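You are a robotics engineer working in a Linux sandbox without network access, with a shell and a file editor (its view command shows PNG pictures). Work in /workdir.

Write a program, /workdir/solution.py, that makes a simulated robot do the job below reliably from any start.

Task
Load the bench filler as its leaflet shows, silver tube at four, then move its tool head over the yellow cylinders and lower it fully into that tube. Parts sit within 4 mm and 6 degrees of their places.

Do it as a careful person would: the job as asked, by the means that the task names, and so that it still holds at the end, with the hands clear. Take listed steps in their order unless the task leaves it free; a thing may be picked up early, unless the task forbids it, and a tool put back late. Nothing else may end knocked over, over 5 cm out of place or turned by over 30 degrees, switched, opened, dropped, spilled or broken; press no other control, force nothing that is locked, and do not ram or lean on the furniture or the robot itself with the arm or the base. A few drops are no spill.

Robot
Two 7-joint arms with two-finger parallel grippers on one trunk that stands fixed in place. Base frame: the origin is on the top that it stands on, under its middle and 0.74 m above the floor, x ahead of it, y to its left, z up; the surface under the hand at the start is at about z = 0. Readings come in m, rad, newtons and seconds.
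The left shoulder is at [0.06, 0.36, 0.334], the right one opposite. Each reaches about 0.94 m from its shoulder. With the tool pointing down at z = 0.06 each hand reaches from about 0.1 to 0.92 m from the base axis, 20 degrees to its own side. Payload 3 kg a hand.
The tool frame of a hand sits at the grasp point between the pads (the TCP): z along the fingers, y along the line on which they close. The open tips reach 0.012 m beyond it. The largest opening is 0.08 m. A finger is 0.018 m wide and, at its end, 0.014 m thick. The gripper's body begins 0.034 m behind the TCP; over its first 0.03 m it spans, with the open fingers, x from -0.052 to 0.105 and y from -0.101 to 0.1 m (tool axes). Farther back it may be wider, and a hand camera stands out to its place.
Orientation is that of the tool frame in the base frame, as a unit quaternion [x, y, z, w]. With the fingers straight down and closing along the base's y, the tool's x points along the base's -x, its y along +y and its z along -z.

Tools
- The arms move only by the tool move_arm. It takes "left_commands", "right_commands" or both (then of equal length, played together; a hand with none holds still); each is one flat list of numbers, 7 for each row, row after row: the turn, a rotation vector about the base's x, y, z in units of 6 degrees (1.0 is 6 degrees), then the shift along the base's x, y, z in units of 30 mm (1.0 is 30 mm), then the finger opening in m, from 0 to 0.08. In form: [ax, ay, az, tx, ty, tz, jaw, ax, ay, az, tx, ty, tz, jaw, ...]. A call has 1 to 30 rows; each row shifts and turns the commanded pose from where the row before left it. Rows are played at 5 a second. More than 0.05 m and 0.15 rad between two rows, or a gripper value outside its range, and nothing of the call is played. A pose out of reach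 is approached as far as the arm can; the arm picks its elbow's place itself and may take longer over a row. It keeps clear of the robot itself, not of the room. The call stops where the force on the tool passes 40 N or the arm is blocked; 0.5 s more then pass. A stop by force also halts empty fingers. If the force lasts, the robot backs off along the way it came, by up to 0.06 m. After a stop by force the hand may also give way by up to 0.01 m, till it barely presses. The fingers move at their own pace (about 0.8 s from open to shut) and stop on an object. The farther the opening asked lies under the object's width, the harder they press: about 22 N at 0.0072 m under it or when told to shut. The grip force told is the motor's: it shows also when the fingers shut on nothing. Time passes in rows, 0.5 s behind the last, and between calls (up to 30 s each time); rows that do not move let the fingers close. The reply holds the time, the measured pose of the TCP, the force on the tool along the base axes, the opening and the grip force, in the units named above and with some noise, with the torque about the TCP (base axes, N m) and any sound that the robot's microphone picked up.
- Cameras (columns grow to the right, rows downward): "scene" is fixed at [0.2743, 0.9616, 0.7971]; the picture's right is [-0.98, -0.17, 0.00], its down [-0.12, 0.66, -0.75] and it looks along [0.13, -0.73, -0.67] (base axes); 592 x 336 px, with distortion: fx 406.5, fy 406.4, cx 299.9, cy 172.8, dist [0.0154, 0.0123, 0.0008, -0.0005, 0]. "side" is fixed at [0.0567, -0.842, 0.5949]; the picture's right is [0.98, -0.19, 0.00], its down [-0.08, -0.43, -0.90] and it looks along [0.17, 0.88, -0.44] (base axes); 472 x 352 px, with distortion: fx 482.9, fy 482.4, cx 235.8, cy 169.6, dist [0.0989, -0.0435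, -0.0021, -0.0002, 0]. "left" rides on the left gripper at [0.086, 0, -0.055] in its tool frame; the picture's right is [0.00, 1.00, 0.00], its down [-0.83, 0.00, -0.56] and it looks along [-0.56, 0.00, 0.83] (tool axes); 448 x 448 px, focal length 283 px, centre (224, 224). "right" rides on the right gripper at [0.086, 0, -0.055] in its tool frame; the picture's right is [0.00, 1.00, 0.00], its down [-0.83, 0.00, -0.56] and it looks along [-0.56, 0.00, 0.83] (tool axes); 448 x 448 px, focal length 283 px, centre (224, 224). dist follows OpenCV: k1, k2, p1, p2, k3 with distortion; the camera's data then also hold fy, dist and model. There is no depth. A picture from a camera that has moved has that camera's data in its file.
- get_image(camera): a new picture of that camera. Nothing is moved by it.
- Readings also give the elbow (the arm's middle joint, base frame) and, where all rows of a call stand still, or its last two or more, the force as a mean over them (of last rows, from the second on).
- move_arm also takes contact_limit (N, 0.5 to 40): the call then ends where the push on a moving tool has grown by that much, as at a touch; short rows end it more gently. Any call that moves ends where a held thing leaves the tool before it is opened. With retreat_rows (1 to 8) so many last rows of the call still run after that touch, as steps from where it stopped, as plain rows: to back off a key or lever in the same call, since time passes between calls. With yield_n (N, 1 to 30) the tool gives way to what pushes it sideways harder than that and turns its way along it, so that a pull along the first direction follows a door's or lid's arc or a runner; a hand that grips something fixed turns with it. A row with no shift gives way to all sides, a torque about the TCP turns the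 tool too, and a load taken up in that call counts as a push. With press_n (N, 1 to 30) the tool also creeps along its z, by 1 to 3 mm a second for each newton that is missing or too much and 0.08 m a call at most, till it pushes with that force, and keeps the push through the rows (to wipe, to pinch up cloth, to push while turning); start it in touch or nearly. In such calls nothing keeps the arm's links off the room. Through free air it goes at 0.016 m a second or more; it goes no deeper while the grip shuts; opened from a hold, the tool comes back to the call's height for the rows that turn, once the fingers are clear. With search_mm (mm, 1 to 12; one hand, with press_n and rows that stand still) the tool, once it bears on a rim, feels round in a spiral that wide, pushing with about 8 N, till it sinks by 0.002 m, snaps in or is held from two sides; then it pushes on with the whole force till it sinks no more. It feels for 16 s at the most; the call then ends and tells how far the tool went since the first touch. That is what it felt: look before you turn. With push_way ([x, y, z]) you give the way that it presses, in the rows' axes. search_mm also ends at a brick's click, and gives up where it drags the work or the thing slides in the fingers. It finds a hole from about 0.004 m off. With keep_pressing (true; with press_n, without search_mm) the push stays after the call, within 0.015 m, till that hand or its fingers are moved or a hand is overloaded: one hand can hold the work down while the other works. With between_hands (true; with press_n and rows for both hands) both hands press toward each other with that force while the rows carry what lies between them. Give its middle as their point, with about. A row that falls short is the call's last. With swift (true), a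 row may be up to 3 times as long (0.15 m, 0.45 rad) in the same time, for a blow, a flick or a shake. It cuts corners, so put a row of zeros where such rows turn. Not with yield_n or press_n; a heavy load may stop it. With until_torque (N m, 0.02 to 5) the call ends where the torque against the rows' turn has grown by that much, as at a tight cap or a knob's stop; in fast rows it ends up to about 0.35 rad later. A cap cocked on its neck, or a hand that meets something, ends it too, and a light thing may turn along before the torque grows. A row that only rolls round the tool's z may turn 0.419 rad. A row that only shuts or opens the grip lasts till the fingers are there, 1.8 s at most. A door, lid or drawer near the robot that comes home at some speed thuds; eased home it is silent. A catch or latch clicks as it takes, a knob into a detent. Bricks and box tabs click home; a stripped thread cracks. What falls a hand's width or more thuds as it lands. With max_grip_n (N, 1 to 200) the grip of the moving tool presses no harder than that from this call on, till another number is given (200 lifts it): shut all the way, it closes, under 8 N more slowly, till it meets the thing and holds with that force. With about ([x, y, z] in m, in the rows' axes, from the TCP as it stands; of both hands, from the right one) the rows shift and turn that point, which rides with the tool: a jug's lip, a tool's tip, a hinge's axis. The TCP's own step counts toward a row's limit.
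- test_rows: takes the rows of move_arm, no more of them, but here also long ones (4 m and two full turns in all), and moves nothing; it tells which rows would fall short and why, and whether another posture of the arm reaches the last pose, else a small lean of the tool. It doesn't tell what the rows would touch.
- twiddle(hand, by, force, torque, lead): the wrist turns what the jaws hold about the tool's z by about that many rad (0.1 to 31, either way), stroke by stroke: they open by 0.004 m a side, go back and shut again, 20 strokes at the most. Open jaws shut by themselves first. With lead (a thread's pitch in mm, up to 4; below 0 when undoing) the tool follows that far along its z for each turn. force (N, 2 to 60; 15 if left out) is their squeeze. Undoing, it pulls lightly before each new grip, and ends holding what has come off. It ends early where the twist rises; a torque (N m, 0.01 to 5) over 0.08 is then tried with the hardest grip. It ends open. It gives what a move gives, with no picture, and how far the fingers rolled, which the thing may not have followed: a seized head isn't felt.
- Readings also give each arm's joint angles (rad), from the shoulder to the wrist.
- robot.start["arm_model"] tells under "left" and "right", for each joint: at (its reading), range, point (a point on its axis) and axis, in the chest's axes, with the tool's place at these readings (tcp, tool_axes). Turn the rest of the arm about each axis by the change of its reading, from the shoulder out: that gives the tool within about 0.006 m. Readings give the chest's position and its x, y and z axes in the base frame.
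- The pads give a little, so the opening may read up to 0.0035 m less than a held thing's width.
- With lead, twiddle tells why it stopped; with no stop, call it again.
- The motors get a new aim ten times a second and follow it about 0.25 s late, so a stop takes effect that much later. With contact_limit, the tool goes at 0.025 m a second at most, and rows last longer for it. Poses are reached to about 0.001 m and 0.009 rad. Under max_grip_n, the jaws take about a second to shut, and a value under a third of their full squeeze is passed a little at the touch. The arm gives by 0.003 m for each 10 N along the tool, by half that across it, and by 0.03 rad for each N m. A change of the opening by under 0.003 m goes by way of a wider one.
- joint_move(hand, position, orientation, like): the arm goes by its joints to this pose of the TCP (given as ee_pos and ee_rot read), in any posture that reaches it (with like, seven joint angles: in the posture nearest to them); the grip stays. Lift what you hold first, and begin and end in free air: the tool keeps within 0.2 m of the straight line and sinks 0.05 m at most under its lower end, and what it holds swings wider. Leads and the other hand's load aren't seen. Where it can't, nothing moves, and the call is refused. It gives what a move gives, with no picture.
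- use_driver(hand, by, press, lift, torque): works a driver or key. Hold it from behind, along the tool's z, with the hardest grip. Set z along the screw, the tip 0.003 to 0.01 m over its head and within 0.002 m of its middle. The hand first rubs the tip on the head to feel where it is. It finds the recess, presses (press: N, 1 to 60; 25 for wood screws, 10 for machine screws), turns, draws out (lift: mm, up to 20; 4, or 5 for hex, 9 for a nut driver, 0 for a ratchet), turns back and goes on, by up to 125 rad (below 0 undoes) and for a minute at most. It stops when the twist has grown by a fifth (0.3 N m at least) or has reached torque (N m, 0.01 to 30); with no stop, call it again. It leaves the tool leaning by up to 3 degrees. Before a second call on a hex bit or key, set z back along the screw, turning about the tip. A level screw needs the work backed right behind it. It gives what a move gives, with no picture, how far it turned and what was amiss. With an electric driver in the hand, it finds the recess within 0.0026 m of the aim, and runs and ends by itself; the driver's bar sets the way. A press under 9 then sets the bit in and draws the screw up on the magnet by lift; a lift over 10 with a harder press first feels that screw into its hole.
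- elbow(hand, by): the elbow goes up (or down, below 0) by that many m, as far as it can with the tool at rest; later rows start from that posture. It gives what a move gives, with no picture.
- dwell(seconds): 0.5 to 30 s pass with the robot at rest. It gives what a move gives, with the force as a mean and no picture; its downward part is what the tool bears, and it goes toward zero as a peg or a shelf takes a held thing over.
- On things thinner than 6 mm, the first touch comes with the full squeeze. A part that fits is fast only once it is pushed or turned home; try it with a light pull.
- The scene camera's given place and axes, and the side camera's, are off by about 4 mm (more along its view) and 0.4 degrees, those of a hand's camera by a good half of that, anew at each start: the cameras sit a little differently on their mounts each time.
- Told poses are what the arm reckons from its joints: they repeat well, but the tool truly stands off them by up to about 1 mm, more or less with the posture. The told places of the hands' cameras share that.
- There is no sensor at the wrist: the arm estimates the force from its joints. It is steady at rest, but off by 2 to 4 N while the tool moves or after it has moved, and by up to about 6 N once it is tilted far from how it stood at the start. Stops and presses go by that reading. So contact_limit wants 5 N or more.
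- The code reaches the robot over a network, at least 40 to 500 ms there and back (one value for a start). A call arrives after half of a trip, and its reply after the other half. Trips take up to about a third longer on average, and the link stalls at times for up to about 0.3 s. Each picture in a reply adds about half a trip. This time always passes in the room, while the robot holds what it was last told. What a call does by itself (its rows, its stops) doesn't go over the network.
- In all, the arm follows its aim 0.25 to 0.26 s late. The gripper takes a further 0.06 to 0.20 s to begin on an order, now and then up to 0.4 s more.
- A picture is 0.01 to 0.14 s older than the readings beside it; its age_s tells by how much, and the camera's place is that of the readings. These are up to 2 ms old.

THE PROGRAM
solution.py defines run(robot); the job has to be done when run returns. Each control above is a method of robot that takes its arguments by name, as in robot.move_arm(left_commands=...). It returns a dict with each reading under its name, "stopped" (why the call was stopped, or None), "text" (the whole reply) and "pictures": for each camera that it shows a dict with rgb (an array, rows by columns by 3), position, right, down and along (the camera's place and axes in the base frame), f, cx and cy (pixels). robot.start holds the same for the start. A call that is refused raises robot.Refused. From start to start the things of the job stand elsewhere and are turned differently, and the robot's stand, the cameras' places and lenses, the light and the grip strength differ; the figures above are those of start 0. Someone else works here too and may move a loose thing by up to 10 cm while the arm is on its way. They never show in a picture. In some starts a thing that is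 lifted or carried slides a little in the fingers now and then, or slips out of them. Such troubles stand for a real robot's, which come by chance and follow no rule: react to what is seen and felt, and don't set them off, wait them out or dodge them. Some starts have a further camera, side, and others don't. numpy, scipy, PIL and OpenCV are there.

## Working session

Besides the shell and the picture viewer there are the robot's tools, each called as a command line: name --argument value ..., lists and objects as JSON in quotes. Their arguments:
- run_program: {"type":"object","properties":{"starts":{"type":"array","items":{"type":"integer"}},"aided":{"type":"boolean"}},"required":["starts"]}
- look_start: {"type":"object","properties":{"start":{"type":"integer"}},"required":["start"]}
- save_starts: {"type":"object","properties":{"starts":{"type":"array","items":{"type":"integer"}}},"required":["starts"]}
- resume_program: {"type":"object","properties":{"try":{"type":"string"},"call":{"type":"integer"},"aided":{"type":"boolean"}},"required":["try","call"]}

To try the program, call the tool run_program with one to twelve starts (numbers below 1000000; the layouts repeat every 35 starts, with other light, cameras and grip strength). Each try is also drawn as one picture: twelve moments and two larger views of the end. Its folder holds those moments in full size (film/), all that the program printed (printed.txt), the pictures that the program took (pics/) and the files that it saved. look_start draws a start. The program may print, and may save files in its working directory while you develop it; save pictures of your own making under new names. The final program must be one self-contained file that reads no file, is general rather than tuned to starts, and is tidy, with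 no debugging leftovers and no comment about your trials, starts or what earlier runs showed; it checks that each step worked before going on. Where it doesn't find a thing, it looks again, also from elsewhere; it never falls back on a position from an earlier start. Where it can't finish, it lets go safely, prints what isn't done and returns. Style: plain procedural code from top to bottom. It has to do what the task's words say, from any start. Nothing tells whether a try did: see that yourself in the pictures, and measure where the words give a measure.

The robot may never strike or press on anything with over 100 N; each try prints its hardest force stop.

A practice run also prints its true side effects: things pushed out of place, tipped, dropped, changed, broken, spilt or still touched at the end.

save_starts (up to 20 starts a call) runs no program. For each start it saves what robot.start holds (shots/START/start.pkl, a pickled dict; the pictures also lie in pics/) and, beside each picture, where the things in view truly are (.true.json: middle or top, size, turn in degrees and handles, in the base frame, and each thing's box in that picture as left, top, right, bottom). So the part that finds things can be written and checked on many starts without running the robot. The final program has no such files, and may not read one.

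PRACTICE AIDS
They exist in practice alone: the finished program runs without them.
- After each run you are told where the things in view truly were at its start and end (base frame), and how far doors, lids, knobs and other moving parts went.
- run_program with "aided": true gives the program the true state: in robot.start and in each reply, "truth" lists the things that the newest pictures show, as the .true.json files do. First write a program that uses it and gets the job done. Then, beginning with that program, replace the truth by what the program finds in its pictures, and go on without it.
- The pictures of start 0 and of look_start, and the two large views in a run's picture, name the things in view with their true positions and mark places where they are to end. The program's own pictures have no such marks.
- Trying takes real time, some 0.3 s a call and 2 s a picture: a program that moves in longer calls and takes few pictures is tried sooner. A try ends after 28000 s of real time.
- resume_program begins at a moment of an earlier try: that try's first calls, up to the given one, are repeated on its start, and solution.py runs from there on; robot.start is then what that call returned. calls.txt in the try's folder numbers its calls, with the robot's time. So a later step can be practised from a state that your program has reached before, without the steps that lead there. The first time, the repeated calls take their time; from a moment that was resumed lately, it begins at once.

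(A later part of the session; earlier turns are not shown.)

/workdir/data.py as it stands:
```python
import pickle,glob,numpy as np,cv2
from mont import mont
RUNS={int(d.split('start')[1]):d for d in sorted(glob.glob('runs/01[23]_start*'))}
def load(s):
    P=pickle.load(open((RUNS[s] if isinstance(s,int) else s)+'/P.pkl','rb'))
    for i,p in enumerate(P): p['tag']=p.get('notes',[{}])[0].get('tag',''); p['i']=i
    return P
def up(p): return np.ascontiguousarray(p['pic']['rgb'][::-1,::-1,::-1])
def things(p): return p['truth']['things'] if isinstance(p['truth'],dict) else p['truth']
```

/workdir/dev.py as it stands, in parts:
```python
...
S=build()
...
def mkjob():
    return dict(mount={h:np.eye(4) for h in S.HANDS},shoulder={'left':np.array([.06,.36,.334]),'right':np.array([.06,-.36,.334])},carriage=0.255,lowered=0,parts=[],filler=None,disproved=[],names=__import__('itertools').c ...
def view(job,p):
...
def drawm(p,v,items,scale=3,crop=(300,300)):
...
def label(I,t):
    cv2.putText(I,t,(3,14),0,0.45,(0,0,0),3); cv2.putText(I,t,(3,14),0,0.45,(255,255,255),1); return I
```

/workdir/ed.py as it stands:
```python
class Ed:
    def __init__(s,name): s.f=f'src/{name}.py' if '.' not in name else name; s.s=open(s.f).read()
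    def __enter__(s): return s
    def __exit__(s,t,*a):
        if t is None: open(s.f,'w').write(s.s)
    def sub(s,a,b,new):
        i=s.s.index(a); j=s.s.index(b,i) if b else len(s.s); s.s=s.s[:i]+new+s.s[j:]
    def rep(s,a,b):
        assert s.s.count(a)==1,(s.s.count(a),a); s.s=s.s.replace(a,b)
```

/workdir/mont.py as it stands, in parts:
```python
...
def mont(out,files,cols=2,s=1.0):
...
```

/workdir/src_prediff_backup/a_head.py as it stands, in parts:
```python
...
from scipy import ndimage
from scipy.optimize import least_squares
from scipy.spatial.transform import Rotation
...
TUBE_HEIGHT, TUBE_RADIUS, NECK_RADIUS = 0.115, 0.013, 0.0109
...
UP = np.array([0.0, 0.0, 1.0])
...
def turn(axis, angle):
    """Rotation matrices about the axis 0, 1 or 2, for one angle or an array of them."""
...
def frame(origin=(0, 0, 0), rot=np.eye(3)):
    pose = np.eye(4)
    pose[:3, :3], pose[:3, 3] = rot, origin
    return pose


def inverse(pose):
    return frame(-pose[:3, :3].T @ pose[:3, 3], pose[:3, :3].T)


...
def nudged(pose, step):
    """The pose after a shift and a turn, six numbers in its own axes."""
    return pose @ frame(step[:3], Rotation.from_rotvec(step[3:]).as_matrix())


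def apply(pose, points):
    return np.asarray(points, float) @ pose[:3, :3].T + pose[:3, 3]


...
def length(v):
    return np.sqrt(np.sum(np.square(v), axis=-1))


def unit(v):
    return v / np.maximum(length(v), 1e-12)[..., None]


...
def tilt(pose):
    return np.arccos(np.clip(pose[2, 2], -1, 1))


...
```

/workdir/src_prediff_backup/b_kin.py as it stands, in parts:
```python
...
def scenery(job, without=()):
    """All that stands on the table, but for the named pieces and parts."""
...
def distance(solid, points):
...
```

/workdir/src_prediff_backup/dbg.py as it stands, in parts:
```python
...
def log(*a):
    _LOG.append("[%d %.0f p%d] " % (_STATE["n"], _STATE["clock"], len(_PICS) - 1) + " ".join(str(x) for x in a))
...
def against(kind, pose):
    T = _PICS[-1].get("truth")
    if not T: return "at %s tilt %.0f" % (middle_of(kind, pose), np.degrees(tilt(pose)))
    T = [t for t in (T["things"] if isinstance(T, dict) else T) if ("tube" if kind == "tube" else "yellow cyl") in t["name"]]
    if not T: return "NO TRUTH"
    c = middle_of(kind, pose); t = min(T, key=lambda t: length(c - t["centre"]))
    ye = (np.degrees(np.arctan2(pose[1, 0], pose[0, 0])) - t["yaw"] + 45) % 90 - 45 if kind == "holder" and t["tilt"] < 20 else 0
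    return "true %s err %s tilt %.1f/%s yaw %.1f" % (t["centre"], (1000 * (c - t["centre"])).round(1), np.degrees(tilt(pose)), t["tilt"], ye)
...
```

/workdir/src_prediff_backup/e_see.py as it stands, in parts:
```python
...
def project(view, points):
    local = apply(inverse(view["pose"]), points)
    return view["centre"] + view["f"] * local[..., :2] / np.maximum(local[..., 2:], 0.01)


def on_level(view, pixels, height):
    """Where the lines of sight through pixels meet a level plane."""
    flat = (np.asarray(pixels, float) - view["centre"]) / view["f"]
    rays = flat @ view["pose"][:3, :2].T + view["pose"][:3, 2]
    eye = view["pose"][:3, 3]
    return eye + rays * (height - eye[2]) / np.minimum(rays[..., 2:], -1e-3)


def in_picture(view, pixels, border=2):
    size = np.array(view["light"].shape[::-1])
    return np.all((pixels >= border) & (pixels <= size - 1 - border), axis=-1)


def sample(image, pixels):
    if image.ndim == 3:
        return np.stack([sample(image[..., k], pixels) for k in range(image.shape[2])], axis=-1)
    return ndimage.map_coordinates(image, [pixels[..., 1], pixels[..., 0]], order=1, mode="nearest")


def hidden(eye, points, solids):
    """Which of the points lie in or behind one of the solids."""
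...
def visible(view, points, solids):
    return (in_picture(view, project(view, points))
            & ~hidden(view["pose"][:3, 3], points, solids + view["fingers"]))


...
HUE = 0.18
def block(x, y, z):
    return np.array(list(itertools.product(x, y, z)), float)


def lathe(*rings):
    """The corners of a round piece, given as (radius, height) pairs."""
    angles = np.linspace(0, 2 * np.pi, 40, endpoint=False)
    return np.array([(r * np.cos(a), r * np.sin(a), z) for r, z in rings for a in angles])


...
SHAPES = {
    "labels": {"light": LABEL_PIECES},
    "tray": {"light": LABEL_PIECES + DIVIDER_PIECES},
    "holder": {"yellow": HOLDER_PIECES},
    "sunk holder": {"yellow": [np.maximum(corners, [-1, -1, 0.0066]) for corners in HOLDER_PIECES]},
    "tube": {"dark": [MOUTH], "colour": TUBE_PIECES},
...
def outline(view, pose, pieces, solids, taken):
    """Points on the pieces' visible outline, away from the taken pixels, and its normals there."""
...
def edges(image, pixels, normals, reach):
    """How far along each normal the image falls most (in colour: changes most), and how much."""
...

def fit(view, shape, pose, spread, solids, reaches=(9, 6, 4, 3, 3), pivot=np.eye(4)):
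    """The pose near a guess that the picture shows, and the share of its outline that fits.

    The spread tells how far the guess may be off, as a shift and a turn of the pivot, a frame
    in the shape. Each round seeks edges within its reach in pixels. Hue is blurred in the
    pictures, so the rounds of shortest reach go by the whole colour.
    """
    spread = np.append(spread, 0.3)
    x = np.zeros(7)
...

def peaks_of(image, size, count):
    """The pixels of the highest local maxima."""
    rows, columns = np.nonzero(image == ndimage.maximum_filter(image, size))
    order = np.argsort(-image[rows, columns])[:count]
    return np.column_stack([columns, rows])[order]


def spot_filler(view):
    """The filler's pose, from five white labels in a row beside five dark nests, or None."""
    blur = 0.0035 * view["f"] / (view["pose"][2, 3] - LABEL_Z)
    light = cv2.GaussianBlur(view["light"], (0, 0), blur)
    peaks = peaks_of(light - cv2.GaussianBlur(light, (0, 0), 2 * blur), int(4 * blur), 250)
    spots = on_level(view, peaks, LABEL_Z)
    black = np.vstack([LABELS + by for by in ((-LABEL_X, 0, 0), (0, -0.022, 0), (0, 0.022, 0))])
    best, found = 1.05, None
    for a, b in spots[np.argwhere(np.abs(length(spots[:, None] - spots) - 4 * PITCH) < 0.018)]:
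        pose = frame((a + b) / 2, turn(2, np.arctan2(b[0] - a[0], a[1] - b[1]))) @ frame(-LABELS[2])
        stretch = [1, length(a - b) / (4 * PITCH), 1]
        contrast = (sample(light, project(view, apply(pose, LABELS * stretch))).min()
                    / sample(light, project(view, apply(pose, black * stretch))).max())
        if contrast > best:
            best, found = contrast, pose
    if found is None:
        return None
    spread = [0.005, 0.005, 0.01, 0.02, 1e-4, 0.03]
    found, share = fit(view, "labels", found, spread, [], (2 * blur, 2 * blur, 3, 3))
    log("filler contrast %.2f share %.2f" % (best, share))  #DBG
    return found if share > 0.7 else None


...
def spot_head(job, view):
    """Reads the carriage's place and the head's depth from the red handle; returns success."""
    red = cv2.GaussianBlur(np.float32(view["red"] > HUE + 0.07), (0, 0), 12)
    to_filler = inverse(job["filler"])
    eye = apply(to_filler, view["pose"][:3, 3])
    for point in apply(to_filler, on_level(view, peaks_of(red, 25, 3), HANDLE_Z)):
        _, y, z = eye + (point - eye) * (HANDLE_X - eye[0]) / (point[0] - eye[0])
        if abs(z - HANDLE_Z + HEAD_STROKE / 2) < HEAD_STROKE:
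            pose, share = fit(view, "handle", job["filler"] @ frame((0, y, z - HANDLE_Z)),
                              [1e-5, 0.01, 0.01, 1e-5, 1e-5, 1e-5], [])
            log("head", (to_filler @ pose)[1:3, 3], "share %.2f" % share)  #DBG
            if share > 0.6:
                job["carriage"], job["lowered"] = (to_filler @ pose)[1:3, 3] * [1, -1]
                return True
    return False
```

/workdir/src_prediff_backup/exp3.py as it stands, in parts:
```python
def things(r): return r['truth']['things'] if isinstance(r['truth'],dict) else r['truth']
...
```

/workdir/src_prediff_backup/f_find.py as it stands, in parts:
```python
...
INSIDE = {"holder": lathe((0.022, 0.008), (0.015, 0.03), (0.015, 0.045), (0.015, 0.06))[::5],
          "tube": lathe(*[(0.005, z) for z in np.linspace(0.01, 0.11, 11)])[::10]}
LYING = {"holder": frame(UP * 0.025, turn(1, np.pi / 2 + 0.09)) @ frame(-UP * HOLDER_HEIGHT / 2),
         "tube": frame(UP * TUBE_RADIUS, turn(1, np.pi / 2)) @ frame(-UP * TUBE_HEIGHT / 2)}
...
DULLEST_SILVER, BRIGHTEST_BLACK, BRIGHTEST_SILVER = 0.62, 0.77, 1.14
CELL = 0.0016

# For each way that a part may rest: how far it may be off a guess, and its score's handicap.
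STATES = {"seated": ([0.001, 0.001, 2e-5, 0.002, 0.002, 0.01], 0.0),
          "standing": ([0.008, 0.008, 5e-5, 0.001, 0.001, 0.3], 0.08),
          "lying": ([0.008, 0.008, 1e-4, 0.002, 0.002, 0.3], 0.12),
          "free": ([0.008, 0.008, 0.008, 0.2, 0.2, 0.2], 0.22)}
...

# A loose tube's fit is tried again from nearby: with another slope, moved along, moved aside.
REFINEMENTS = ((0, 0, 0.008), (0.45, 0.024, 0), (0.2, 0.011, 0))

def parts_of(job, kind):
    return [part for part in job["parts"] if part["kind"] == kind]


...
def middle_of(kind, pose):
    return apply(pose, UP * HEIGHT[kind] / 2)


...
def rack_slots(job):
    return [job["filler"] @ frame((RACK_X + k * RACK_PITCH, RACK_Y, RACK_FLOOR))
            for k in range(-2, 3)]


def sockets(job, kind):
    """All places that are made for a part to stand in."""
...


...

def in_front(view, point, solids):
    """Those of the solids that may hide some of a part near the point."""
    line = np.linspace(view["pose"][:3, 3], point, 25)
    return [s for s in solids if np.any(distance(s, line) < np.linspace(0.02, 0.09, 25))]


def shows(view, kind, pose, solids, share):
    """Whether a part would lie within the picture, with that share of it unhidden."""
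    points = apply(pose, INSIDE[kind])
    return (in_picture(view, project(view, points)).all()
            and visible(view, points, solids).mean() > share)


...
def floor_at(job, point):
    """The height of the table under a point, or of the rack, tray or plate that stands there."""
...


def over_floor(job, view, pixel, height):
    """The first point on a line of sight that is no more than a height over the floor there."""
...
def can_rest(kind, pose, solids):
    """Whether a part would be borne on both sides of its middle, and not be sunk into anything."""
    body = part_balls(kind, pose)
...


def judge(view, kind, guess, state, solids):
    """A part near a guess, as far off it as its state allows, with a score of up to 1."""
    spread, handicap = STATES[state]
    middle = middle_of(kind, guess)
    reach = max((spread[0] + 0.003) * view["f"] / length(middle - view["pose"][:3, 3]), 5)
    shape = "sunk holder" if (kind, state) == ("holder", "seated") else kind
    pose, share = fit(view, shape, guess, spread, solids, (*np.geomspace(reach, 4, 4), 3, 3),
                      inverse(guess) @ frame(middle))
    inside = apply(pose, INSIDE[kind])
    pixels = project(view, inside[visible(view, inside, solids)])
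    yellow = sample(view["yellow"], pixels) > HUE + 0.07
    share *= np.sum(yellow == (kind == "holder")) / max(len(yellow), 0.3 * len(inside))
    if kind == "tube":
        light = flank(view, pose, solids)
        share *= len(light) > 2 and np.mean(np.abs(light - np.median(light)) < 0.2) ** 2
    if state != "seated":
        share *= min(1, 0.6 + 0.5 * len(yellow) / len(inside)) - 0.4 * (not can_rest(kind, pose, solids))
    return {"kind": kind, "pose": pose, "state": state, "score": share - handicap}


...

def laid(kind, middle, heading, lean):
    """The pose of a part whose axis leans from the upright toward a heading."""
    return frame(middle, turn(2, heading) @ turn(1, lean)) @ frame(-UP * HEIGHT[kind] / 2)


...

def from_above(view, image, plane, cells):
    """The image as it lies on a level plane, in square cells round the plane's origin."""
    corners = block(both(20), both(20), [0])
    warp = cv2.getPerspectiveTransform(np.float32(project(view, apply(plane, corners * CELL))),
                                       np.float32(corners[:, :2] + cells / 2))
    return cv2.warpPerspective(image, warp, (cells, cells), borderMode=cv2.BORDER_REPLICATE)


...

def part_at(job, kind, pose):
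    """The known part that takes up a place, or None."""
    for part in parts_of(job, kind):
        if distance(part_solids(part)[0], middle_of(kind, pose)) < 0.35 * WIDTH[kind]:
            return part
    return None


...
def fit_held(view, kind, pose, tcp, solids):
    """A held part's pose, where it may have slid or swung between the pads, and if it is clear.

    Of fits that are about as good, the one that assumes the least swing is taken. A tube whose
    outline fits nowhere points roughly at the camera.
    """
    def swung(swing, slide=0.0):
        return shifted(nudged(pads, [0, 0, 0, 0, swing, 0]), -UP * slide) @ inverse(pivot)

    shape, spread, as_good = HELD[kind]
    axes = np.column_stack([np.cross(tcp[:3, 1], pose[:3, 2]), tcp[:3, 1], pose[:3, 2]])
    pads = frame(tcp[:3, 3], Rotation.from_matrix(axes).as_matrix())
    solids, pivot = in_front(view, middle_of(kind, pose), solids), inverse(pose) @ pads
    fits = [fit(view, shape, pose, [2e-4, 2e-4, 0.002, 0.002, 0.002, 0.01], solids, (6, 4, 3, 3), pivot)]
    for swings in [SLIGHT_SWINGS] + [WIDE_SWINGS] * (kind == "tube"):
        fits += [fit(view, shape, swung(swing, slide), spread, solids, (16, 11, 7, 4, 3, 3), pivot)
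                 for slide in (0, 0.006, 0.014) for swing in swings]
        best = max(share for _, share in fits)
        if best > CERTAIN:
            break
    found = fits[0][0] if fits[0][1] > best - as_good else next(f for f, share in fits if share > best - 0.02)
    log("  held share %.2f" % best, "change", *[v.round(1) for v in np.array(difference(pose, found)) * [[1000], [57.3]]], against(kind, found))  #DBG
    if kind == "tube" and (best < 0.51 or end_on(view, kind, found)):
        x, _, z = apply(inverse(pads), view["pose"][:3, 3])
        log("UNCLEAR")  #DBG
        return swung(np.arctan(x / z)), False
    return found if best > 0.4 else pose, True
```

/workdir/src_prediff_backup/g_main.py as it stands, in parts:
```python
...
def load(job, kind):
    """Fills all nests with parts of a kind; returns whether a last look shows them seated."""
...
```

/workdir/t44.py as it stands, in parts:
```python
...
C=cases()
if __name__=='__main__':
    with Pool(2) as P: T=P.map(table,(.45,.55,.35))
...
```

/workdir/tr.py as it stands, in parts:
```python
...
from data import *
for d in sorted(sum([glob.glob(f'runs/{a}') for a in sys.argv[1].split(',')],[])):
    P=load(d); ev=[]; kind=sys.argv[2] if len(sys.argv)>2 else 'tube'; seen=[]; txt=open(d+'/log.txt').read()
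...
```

View /workdir/v/a.png

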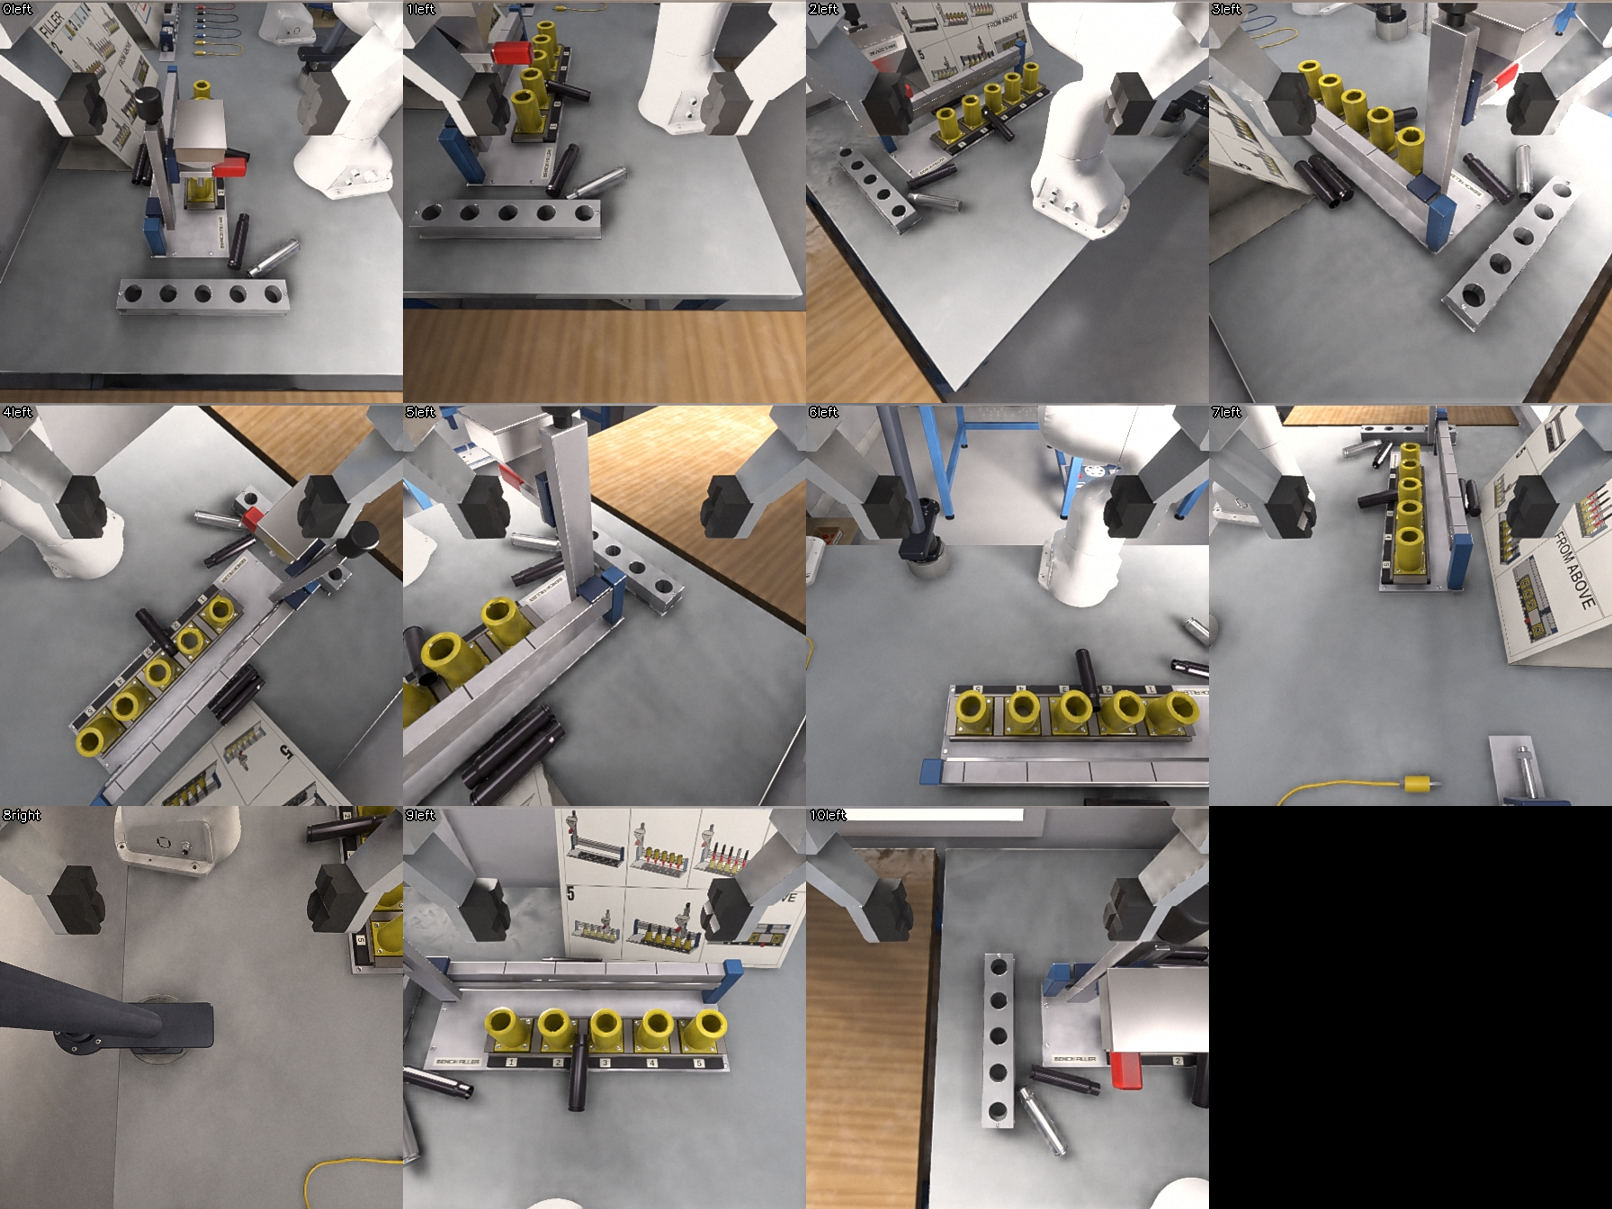

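```bash
cd /workdir && python - <<'E'
from ed import Ed
with Ed('e_see') as e:
    e.sub('def fit(view, shape','def peaks_of','''def misfit(view, shape, poses, solids, reach):
    """A row for each point of a shape's outline at the first of the poses.

    It tells how far the point moves outward in each further pose, its normal, how far out the
    picture's edge lies, and how plain that is. Hue is blurred in the pictures, so the shortest
    reach goes by the whole colour.
    """
    rows, pixels = [], np.zeros((0, 2))
    for channel, pieces in SHAPES[shape].items():
        points, normals = outline(view, poses[0], pieces, solids, pixels)
        pixels, *moved = [project(view, apply(pose, points)) for pose in poses]
        sharp = reach <= 3 and channel in ("yellow", "red")
        offset, contrast = edges(view["colour" if sharp else channel], pixels, normals, reach)
        if sharp:
            contrast *= ((sample(view[channel], pixels - 3 * normals) > HUE)
                         & (sample(view[channel], pixels + 3 * normals) < HUE + 0.05))
        rows.append(np.column_stack([*np.sum((moved - pixels) * normals, axis=2), normals, offset,
                                     np.clip((contrast - 0.03) / 0.07, 0, 1)]))
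    return np.vstack(rows)


def fit(views, shape, pose, spread, solids, reaches=(9, 6, 4, 3, 3), pivot=np.eye(4)):
    """The pose near a guess that the pictures show, and the share of its outline that fits.

    The spread tells how far the guess may be off, as a shift and a turn of the pivot, a frame
    in the shape. Each round seeks edges within its reach in pixels. The outline may be a little
    wider or narrower, and each picture after the first a little out of place.
    """
    spread = np.concatenate([spread, [0.3, 1e-4, 1e-4], [0.25, 0.25] * (len(views) - 1)])
    x = 0 * spread
    for reach in reaches:
        poses = [nudged(pose @ pivot, x[:6] + step) @ inverse(pivot)
                 for step in 1e-5 * np.eye(7, 6, -1)]
        rows = [misfit(view, shape, poses, solids, reach) for view in views]
        normals, rows = block_diag(*[some[:, 6:8] for some in rows]), np.vstack(rows)
        slopes = np.column_stack([rows[:, :6] / 1e-5, np.ones(len(rows)), normals])
        misses, trust, step = rows[:, 8] - slopes[:, 6:] @ x[6:], rows[:, 9], 0 * x
        for scale in np.geomspace(reach, reach / 4, 5):
            weighted = slopes.T * trust / (1 + ((misses - slopes @ step) / scale) ** 2) ** 2
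            step = np.linalg.solve(weighted @ slopes + np.diag(2 / spread ** 2),
                                   weighted @ misses - 2 * x / spread ** 2)
        x += step
    matched = np.sqrt(trust) * np.clip(1.6 - np.abs(misses - slopes @ step), 0, 1)
    rarity = np.sum(normals @ normals.T > 0.95, axis=1) ** -0.5
    return (nudged(pose @ pivot, x[:6]) @ inverse(pivot),
            min(matched.sum() / max(len(trust), 30), matched @ rarity / max(rarity.sum(), 1)))


''')
    e.rep('fit(view, "labels"','fit([view], "labels"')
    e.rep('fit(view, "handle"','fit([view], "handle"')
with Ed('a_head') as e:
    e.rep('from scipy.optimize','from scipy.linalg import block_diag\nfrom scipy.optimize')
with Ed('g_main') as e:
    e.rep('fit(view, shape','fit([view], shape')
with Ed('f_find') as e:
    e.s=e.s.replace('fit(view, shape','fit([view], shape')
    e.rep('solids, pivot = in_front(view,','solids, pivot = in_front([view],')
    e.rep('CELL = 0.0016\n','')
    e.sub("# A loose tube's fit is tried again","def parts_of",'''# The room that a tube takes in a picture, with its nearest shadow.
HALO = lathe(*[(TUBE_RADIUS + 0.003, z) for z in np.linspace(-0.003, TUBE_HEIGHT + 0.003, 12)])[::3]


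''')
    e.sub('def in_front','def shows','''def in_front(views, point, solids):
    """Those of the solids that may hide some of a part near the point."""
    lines = np.linspace([view["pose"][:3, 3] for view in views], point, 25, axis=1)
    return [s for s in solids if np.any(distance(s, lines) < np.linspace(0.02, 0.09, 25))]


''')
    e.sub('def judge','def laid','''def judge(views, kind, guess, state, solids):
    """A part near a guess, as far off it as its state allows, with a score of up to 1."""
    spread, handicap = STATES[state]
    middle = middle_of(kind, guess)
    reach = max((spread[0] + 0.003) * views[0]["f"] / length(middle - views[0]["pose"][:3, 3]), 5)
    shape = "sunk holder" if (kind, state) == ("holder", "seated") else kind
    pose, share = fit(views, shape, guess, spread, solids, (*np.geomspace(reach, 4, 4), 3, 3),
                      inverse(guess) @ frame(middle))
    inside = apply(pose, INSIDE[kind])
    yellow = np.concatenate([sample(view["yellow"], project(view, inside[visible(view, inside, solids)]))
                             for view in views]) > HUE + 0.07
    share *= np.sum(yellow == (kind == "holder")) / max(len(yellow), 0.3 * len(inside))
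    if state != "seated":
        share *= min(1, 0.6 + 0.5 * len(yellow) / len(inside)) - 0.4 * (not can_rest(kind, pose, solids))
    return {"kind": kind, "pose": pose, "state": state, "score": share - handicap / len(views)}


def best_of(views, kind, guesses, solids):
    """The part that fits best of (pose, state) guesses; a good fit spares the unlikelier states."""
    best = None
    for guess, state in sorted(guesses, key=lambda guess: STATES[guess[1]][1]):
        if not best or state == best["state"] or best["score"] < 0.96 - 1.5 * STATES[state][1] / len(views):
            part = judge(views, kind, guess, state, solids)
            if not best or part["score"] > best["score"]:
                best = part
    return best


def locate(job, views, kind, guesses, solids):
    """The part that fits the pictures best at the place of some guesses."""
    near = [(socket, "seated") for socket in sockets(job, kind)
            if length(middle_of(kind, socket) - middle_of(kind, guesses[0][0])) < 0.03]
    part = best_of(views, kind, near + [guess for guess in guesses if guess[1] != "seated"], solids)
    middle = middle_of(kind, part["pose"])
    flat = frame((*middle[:2], floor_at(job, middle)),
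                 turn(2, np.arctan2(part["pose"][1, 2], part["pose"][0, 2]))) @ LYING[kind]
    if abs(tilt(part["pose"]) - tilt(flat)) < 0.1 and abs(middle - middle_of(kind, flat))[2] < 0.004:
        part.update(pose=flat, state="lying")
    if part["score"] > 0.3: log("  locate", kind, len(views), part["state"], "%.2f" % part["score"], against(kind, part["pose"]))  #DBG
    return part


''')
    e.sub('def from_above','def part_at','''def paint(image, view, points, value):
    """Fills the piece of the image that points span."""
    if len(points):
        cv2.fillConvexPoly(image, cv2.convexHull(project(view, points).astype(np.int32)), value)


def compared(view, before):
    """The view with what has changed since an earlier one from there: above 0 where it has."""
    corners = block((100, 350), (200, 400), [0])[:, :2]
    warp = cv2.getPerspectiveTransform(np.float32(corners),
                                       np.float32(project(view, on_level(before, corners, 0.03))))
    old = cv2.warpPerspective(before["colour"], warp, view["light"].shape[::-1],
                              borderMode=cv2.BORDER_REPLICATE)
    exposure = np.median(view["colour"] / (old + 1e-3))
    old, new = np.minimum([old * exposure, view["colour"]], min(exposure, 1) * np.sqrt(2))
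    change = np.maximum(new - cv2.dilate(old, None), cv2.erode(old, None) - new).max(axis=2)
    change = np.log(np.maximum(cv2.GaussianBlur(np.maximum(change, 0), (0, 0), 2.5), 0.02) / 0.04)
    return {**view, "change": change, "gone": before["tubes"]}


def unexplained(job, view):
    """The view without the changes at places where a known tube is or was."""
    change, solids = view["change"].copy(), scenery({**job, "parts": parts_of(job, "holder")})
    for pose in view["gone"] + [tube["pose"] for tube in parts_of(job, "tube")]:
        points = apply(pose, HALO)
        paint(change, view, points[~hidden(view["pose"][:3, 3], points, solids)], 0)
    return {**view, "change": change}


def novelty(views, points, solids):
    """For each point, how strongly the pictures tell that a tube has come to lie round it."""
    flat = points.reshape(-1, 3)
    room = np.min([flat[:, 2]] + [distance(solid, flat) for solid in solids], axis=0)
    change = sum(sample(view["change"], project(view, flat)) * visible(view, flat, solids)
                 for view in views)
    return (change - 300 * np.clip(TUBE_RADIUS - 0.002 - room, 0, 0.015)).reshape(points.shape[:-1])


def trace(job, views, middle, solids):
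    """The middle and the axis of the tube-long line near a point along which most has changed."""
    axis, random = np.zeros(3), job["random"]
    for swing, along, aside in ((1, 0.05, 0), (0.3, 0.025, 0.005), (0.15, 0.012, 0.003), (0.06, 0.006, 0.002)):
        axes = unit(axis + random.normal(0, swing, (400, 3)))
        middles = middle + axes * random.uniform(-along, along, (400, 1)) + random.normal(0, aside, (400, 3))
        lines = np.linspace(middles - 0.052 * axes, middles + 0.052 * axes, 9)
        best = np.argmax(novelty(views, lines, solids).sum(axis=0))
        middle, axis = middles[best], axes[best]
    return middle, axis


def tube_poses(job, view, middle, axis):
    """The (pose, state) guesses that look about like a tube with this middle and this axis."""
    sight, pixel = unit(middle - view["pose"][:3, 3]), project(view, middle)
    low, level = over_floor(job, view, pixel, TUBE_RADIUS), np.cross(np.cross(axis, sight), UP)
    tries = [(middle, axis, "free"), (middle, -axis, "free"), (low, level, "lying"), (low, -level, "lying"),
             (over_floor(job, view, pixel, TUBE_HEIGHT / 2), UP, "standing")]
    return [(laid("tube", point, np.arctan2(y, x), np.arctan2(np.hypot(x, y), z)), state)
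            for point, (x, y, z), state in tries]


def stray_tubes(job, views):
    """The tubes that fit best at the places where the pictures have changed most, one by one."""
    def plainness(view):
        sight = middle - view["pose"][:3, 3]
        return visible(view, line, solids).mean() * (0.3 + length(np.cross(unit(sight), axis))) / length(sight)

    views = [unexplained(job, view) for view in views]
    seeds = np.vstack([on_level(view, peaks, height) for view in views
                       for peaks in [peaks_of(view["change"], 11, 20)]
                       for height in np.arange(TUBE_RADIUS, 0.16, 0.006)])
    promise = novelty(views, seeds, scenery(job))
    while promise.max() > 0.5:
        seed = seeds[np.argmax(promise)]
        middle, axis = trace(job, views, seed, in_front(views, seed, scenery(job)))
        line = np.linspace(middle - axis * TUBE_HEIGHT / 2, middle + axis * TUBE_HEIGHT / 2, 12)
        promise[length(seeds[:, None] - np.vstack([line, seed])).min(axis=1) < 0.025] = 0
        solids = in_front(views, middle, scenery(job))
        best = [view for view in sorted(views, key=plainness)[:-5:-1] if plainness(view) > 0.5]
        if best:
            tube = locate(job, best, "tube", tube_poses(job, best[0], middle, axis), solids)
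            guesses = tube_poses(job, best[0], middle_of("tube", tube["pose"]), tube["pose"][:3, 2])
            yield {**locate(job, best, "tube", guesses[:2] + [(tube["pose"], tube["state"])], solids), "views": best}


''')
E
cat > t46.py <<'E'
from dev import *
def setup(d,ks=range(9)):
    P=load(d); job=pickle.load(open(d+'/job.pkl','rb')); job['names']=__import__('itertools').count(100); job['parts']=S.parts_of(job,'holder')
    ref={p['notes'][0]['k']:{**view(job,p),'tubes':S.rack_slots(job)} for p in P if p['tag']=='ref'}
    V=[{**S.compared(view(job,p),ref[k]),'p':p} for p in P if p['tag']=='new' for k in [p['notes'][0]['k']] if k in ks]
    T=[]
    for p in P:
        if p['tag'] in('new',):
            for t in things(p):
                if 'tube' in t['name']: T=[u for u in T if S.length(np.subtract(t['centre'],u['centre']))>.012]+[t]
    return P,job,V,T
if __name__=='__main__':
  ims=[]
  for d in sorted(sum([glob.glob(f'runs/{a}') for a in sys.argv[1].split(',')],[])):
    P,job,V,T=setup(d); print(d)
    for n in range(6):
        t0=time.time(); C=[]
        for c in S.stray_tubes(job,V):
            C.append(c)
            if c['score']>0.6 or len(C)==4: break
        if not C: break
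        c=max(C,key=lambda c:c['score']); m=S.middle_of('tube',c['pose']); t=min(T,key=lambda t:S.length(m-t['centre']))
        print(' ',np.round([c['score'] for c in C],2),c['state'],len(c['views']),t['name'][6],(100*(t['centre']-job['filler'][:3,3])).round(),(1000*(m-t['centre'])).round(1),round(np.degrees(S.tilt(c['pose']))),t['tilt'],'%.1fs'%(time.time()-t0))
        if n<5: ims+=[drawm(v['p'],v,[('tube',c['pose'],S.scenery(job))],2,(190,190)) for v in (c['views']*4)[:4]]
        job['parts'].append({**c,'name':next(job['names'])})
  mont('v/a.png',ims,8)
E
OMP_NUM_THREADS=1 python t46.py '026*'
```

```text
runs/026_start28
  [0.94] lying 4 b [-13.  18.   1.] [ 0.1 -0.3  0. ] 90 90 0.8s
  [0.84] standing 4 b [11.  6.  6.] [ 0.1 -0.2 -0.5] 0 0 1.1s
  [0.88] lying 4 b [18. 32.  1.] [-0.1  0.2  0. ] 90 90 0.8s
  [0.56 0.64] lying 4 s [-15.   3.   1.] [ 0.1 -1.3  0. ] 90 90 2.0s
  [ 0.14 -0.03  0.34  0.25] free 4 b [-13.  18.   1.] [-1.  -8.1 -8.2] 91 90 3.6s
  [0.25 0.08 0.28 0.21] lying 4 b [-13.  18.   1.] [16.9  0.5  0. ] 90 90 3.7s
runs/026_start29
  [0.44 0.9 ] lying 4 b [-8. 27.  1.] [ 0.1 -0.9  0. ] 90 90 1.8s
  [0.56 0.57 0.5  0.78] free 4 b [-6.  4.  3.] [-0.6  0.1 -0.9] 75 74 3.9s
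  [0.42 0.5  0.61] lying 4 b [12.  7.  1.] [-8.5  0.3  0. ] 90 90 3.1s
  [0.43 0.25 0.58 0.49] lying 4 s [-14.  30.   1.] [-1.5  1.   0. ] 90 90 3.9s
  [0.21 0.21 0.28 0.35] free 4 b [-8. 27.  1.] [ 15.5 -33.2   9.6] 94 90 4.1s
  [0.26 0.23 0.45 0.21] free 4 b [12.  7.  1.] [ 6.1 27.2 37.7] 100 90 4.3s
```

View /workdir/v/a.png

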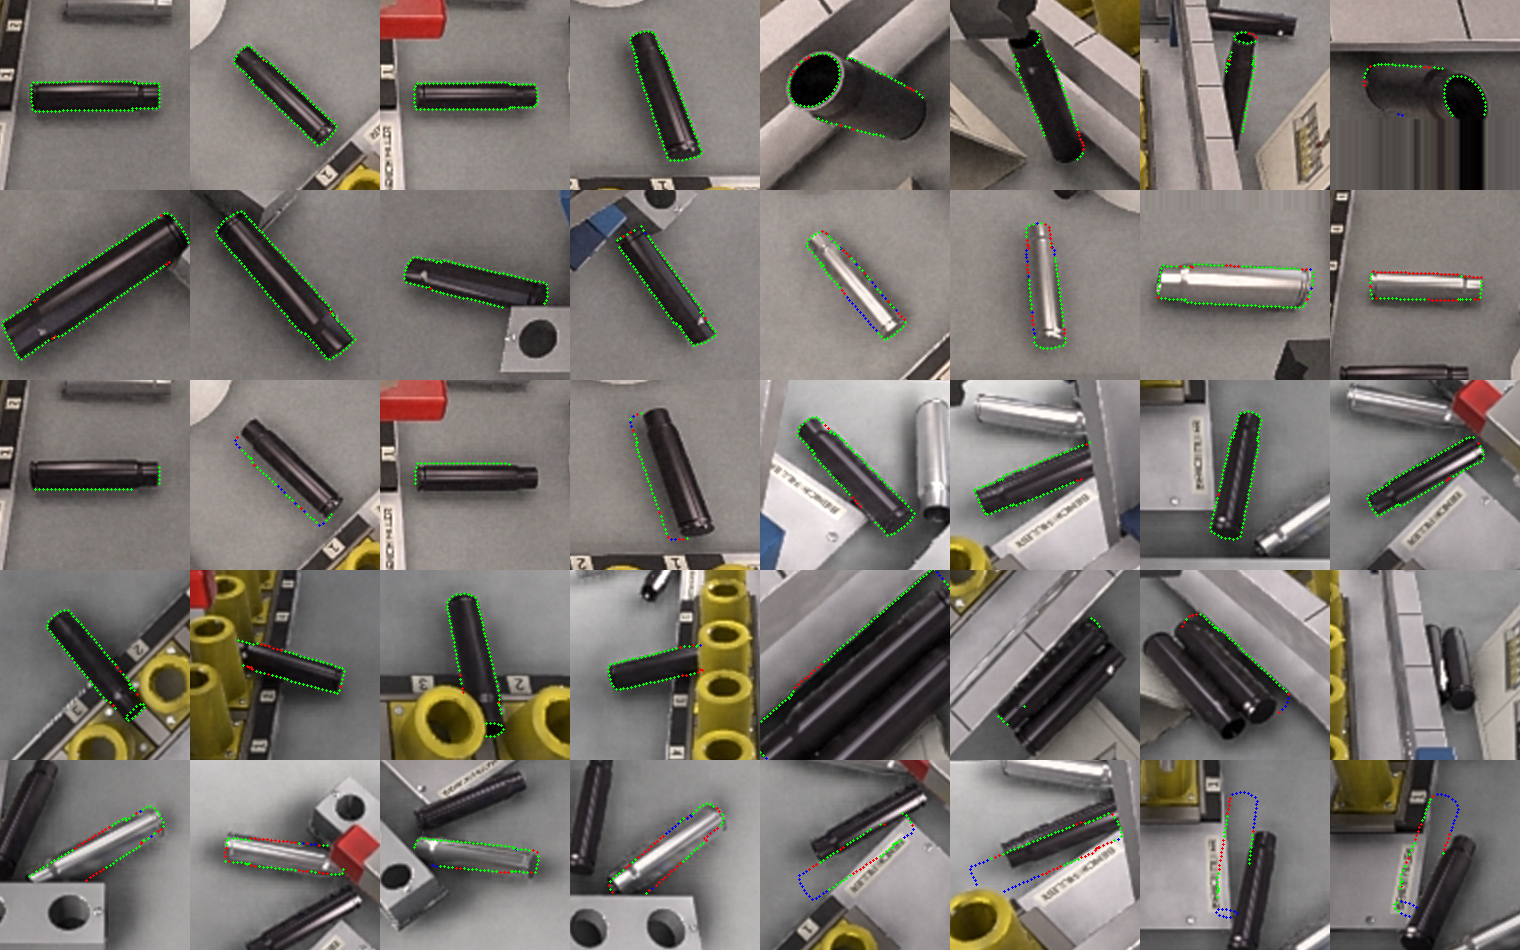

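```bash
cd /workdir && python - <<'E'
from dev import *
d='runs/026_start28'; P=load(d); job=pickle.load(open(d+'/job.pkl','rb')); c=np.array([0.071,0.308,0.013]); ims=[]
for p in P[47:]:
    v=view(job,p); px=S.project(v,c)
    if S.in_picture(v,px,20):
        I=np.ascontiguousarray(p['pic']['rgb'][...,::-1]); cv2.circle(I,tuple(px.astype(int)),2,(0,0,255),-1)
        ims.append(label(np.ascontiguousarray(cv2.resize(cv2.getRectSubPix(I,(200,200),tuple(px)),None,fx=1.5,fy=1.5)[::-1,::-1]),f"p{p['i']} {p['tag']}"))
mont('v/a.png',ims[:10],5)
E
cat toy.py | head -50
```

```text
# toy drop model, in the filler frame
import mujoco,numpy as np
def bx(x,y,z,extra=''): return f'<geom type="box" pos="{np.mean(x)} {np.mean(y)} {np.mean(z)}" size="{(x[1]-x[0])/2} {(y[1]-y[0])/2} {(z[1]-z[0])/2}" {extra}/>'
def cyl(x,y,r,z): return f'<geom type="cylinder" pos="{x} {y} {np.mean(z)}" size="{r} {(z[1]-z[0])/2}"/>'
def ring(x,y,r0,r1,z,n=10): return ''.join(f'<geom type="box" pos="{x+(r0+r1)/2*np.cos(a)} {y+(r0+r1)/2*np.sin(a)} {np.mean(z)}" euler="0 0 {a}" size="{(r1-r0)/2} {r1*np.tan(np.pi/n)*.9} {(z[1]-z[0])/2}"/>' for a in np.arange(n)*2*np.pi/n)
def model(y0,seated=(),racked=(),roll=1e-4,damp=1,finger=False):
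    fg='<body name="m" mocap="true"/><body name="f" gravcomp="1"><freejoint/><geom type="box" mass="1" pos="0 0 -0.01" size="0.009 0.014 0.022"/></body>'*finger; eq='<equality><weld body1="m" body2="f"/></equality>'*finger
    oy=y0-0.255; g=bx((-0.5,0.355),(-1.3,0.53),(-0.04,0))+bx((0.355,0.5),(-2,2),(-1,1))+bx((-3,3),(-3,3),(-0.8,-0.74))
    g+=bx((-0.058,0.096),(-0.197,0.305),(0,.006))+bx((-0.053,0.036),(-0.197,0.197),(0,.016))+bx((-0.034,0.036),(-0.197,0.197),(0,.022))+bx((0.066,0.092),(-0.19,0.3),(0.058,0.102))
    g+=bx((0.064,0.096),(-0.197,-0.17),(0,0.111))+bx((0.064,0.096),(0.272,0.302),(0,0.111))+bx((0.042,0.067),(0.243,0.267),(0.05,0.3))+bx((-0.029,0.029),(0.214,0.296),(0.24,0.288))+bx((-0.063,0.045),(0.244,0.266),(0.195,0.22))
    for k in range(5):
        y=(2-k)*0.076; g+=ring(0,y,0.014,0.0225,(0.02,0.086))+cyl(0,y,0.02,(0,0.028))
        if k+1 in seated: g+=cyl(0,y,0.013,(0.028,0.143))
        x=-0.005+(k-2)*0.058; g+=bx((x+0.0155,x+0.029),(0.349,0.401),(0,0.036))+bx((x-0.029,x-0.0155),(0.349,0.401),(0,0.036))
        if k in racked: g+=cyl(x,0.375,0.013,(0.005,0.12))
    g+=bx((-0.15,0.14),(0.349,0.3595),(0,0.036))+bx((-0.15,0.14),(0.3905,0.401),(0,0.036))+bx((-0.15,0.14),(0.349,0.401),(0,0.005))
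    g+=f'<geom type="box" pos="{0.135+0.165*np.sin(.63)+.004} -0.1 {0.165*np.cos(.63)}" euler="0 0.63 0" size="0.004 0.215 0.165"/>'
    g+=bx((0.085,0.2),(-1.1,-0.43),(0,0.05))+bx((-0.22,0.09),(-1.1,-0.5),(0,0.006))+cyl(-0.36,-oy,0.05,(0,0.1))
    for s in(-1,1): g+=cyl(-0.3,s*0.36-oy,0.075,(0,0.3))+bx((-0.45,-0.3),(s*0.36-oy-0.09,s*0.36-oy+0.09),(0,0.05))
    return mujoco.MjModel.from_xml_string(f'''<mujoco><compiler angle="radian"/><option timestep="0.002" cone="elliptic"/><default><geom condim="6" friction="0.6 0.002 {roll}" solref="0.008 {damp}"/></default>
    <worldbody>{g}<body><freejoint/><inertial pos="0 0 -0.003" mass="0.02" diaginertia="2.4e-5 2.4e-5 3e-6"/><geom type="cylinder" size="0.013 0.0575"/></body>{fg}</worldbody>{eq}</mujoco>''')
def drop(m,p,v,rng,w=0.6):
    d=mujoco.MjData(m); d.qpos[:3]=np.add(p,(0,0,0.0575)); t=rng.normal(0,0.01,2); d.qpos[3:]=(1,*t/2,0); d.qvel[:3]=v; d.qvel[3:5]=rng.normal(0,w,2)
    for k in range(40):
        mujoco.mj_step(m,d,150)
        if np.abs(d.qvel[:3]).max()<0.002 and np.abs(d.qvel[3:]).max()<0.1 or d.qpos[2]<-0.1: break
    R=np.zeros(9); mujoco.mju_quat2Mat(R,d.qpos[3:]); return d.qpos[:3].copy(),R.reshape(3,3)
if __name__=='__main__':
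    import time; rng=np.random.default_rng(0)
    for roll in(2e-5,1e-4):
      for damp in(0.3,0.6,1):
        m=model(0.45,roll=roll,damp=damp); out=[]; t=time.time()
        for h in(0.03,0.05,0.12):
            R=[drop(m,(-0.15,-0.25,h),(0,0.08,0),rng) for _ in range(30)]; D=np.array([np.hypot(p[0]+.15,p[1]+.25) for p,r in R if r[2,2]<0.9] or [0])
            out.append(f'h{h} stand {np.mean([r[2,2]>0.9 for p,r in R]):.2f} d {np.percentile(D,[25,50,85]).round(2)}')
        print(roll,damp,out,round(time.time()-t,1))
```

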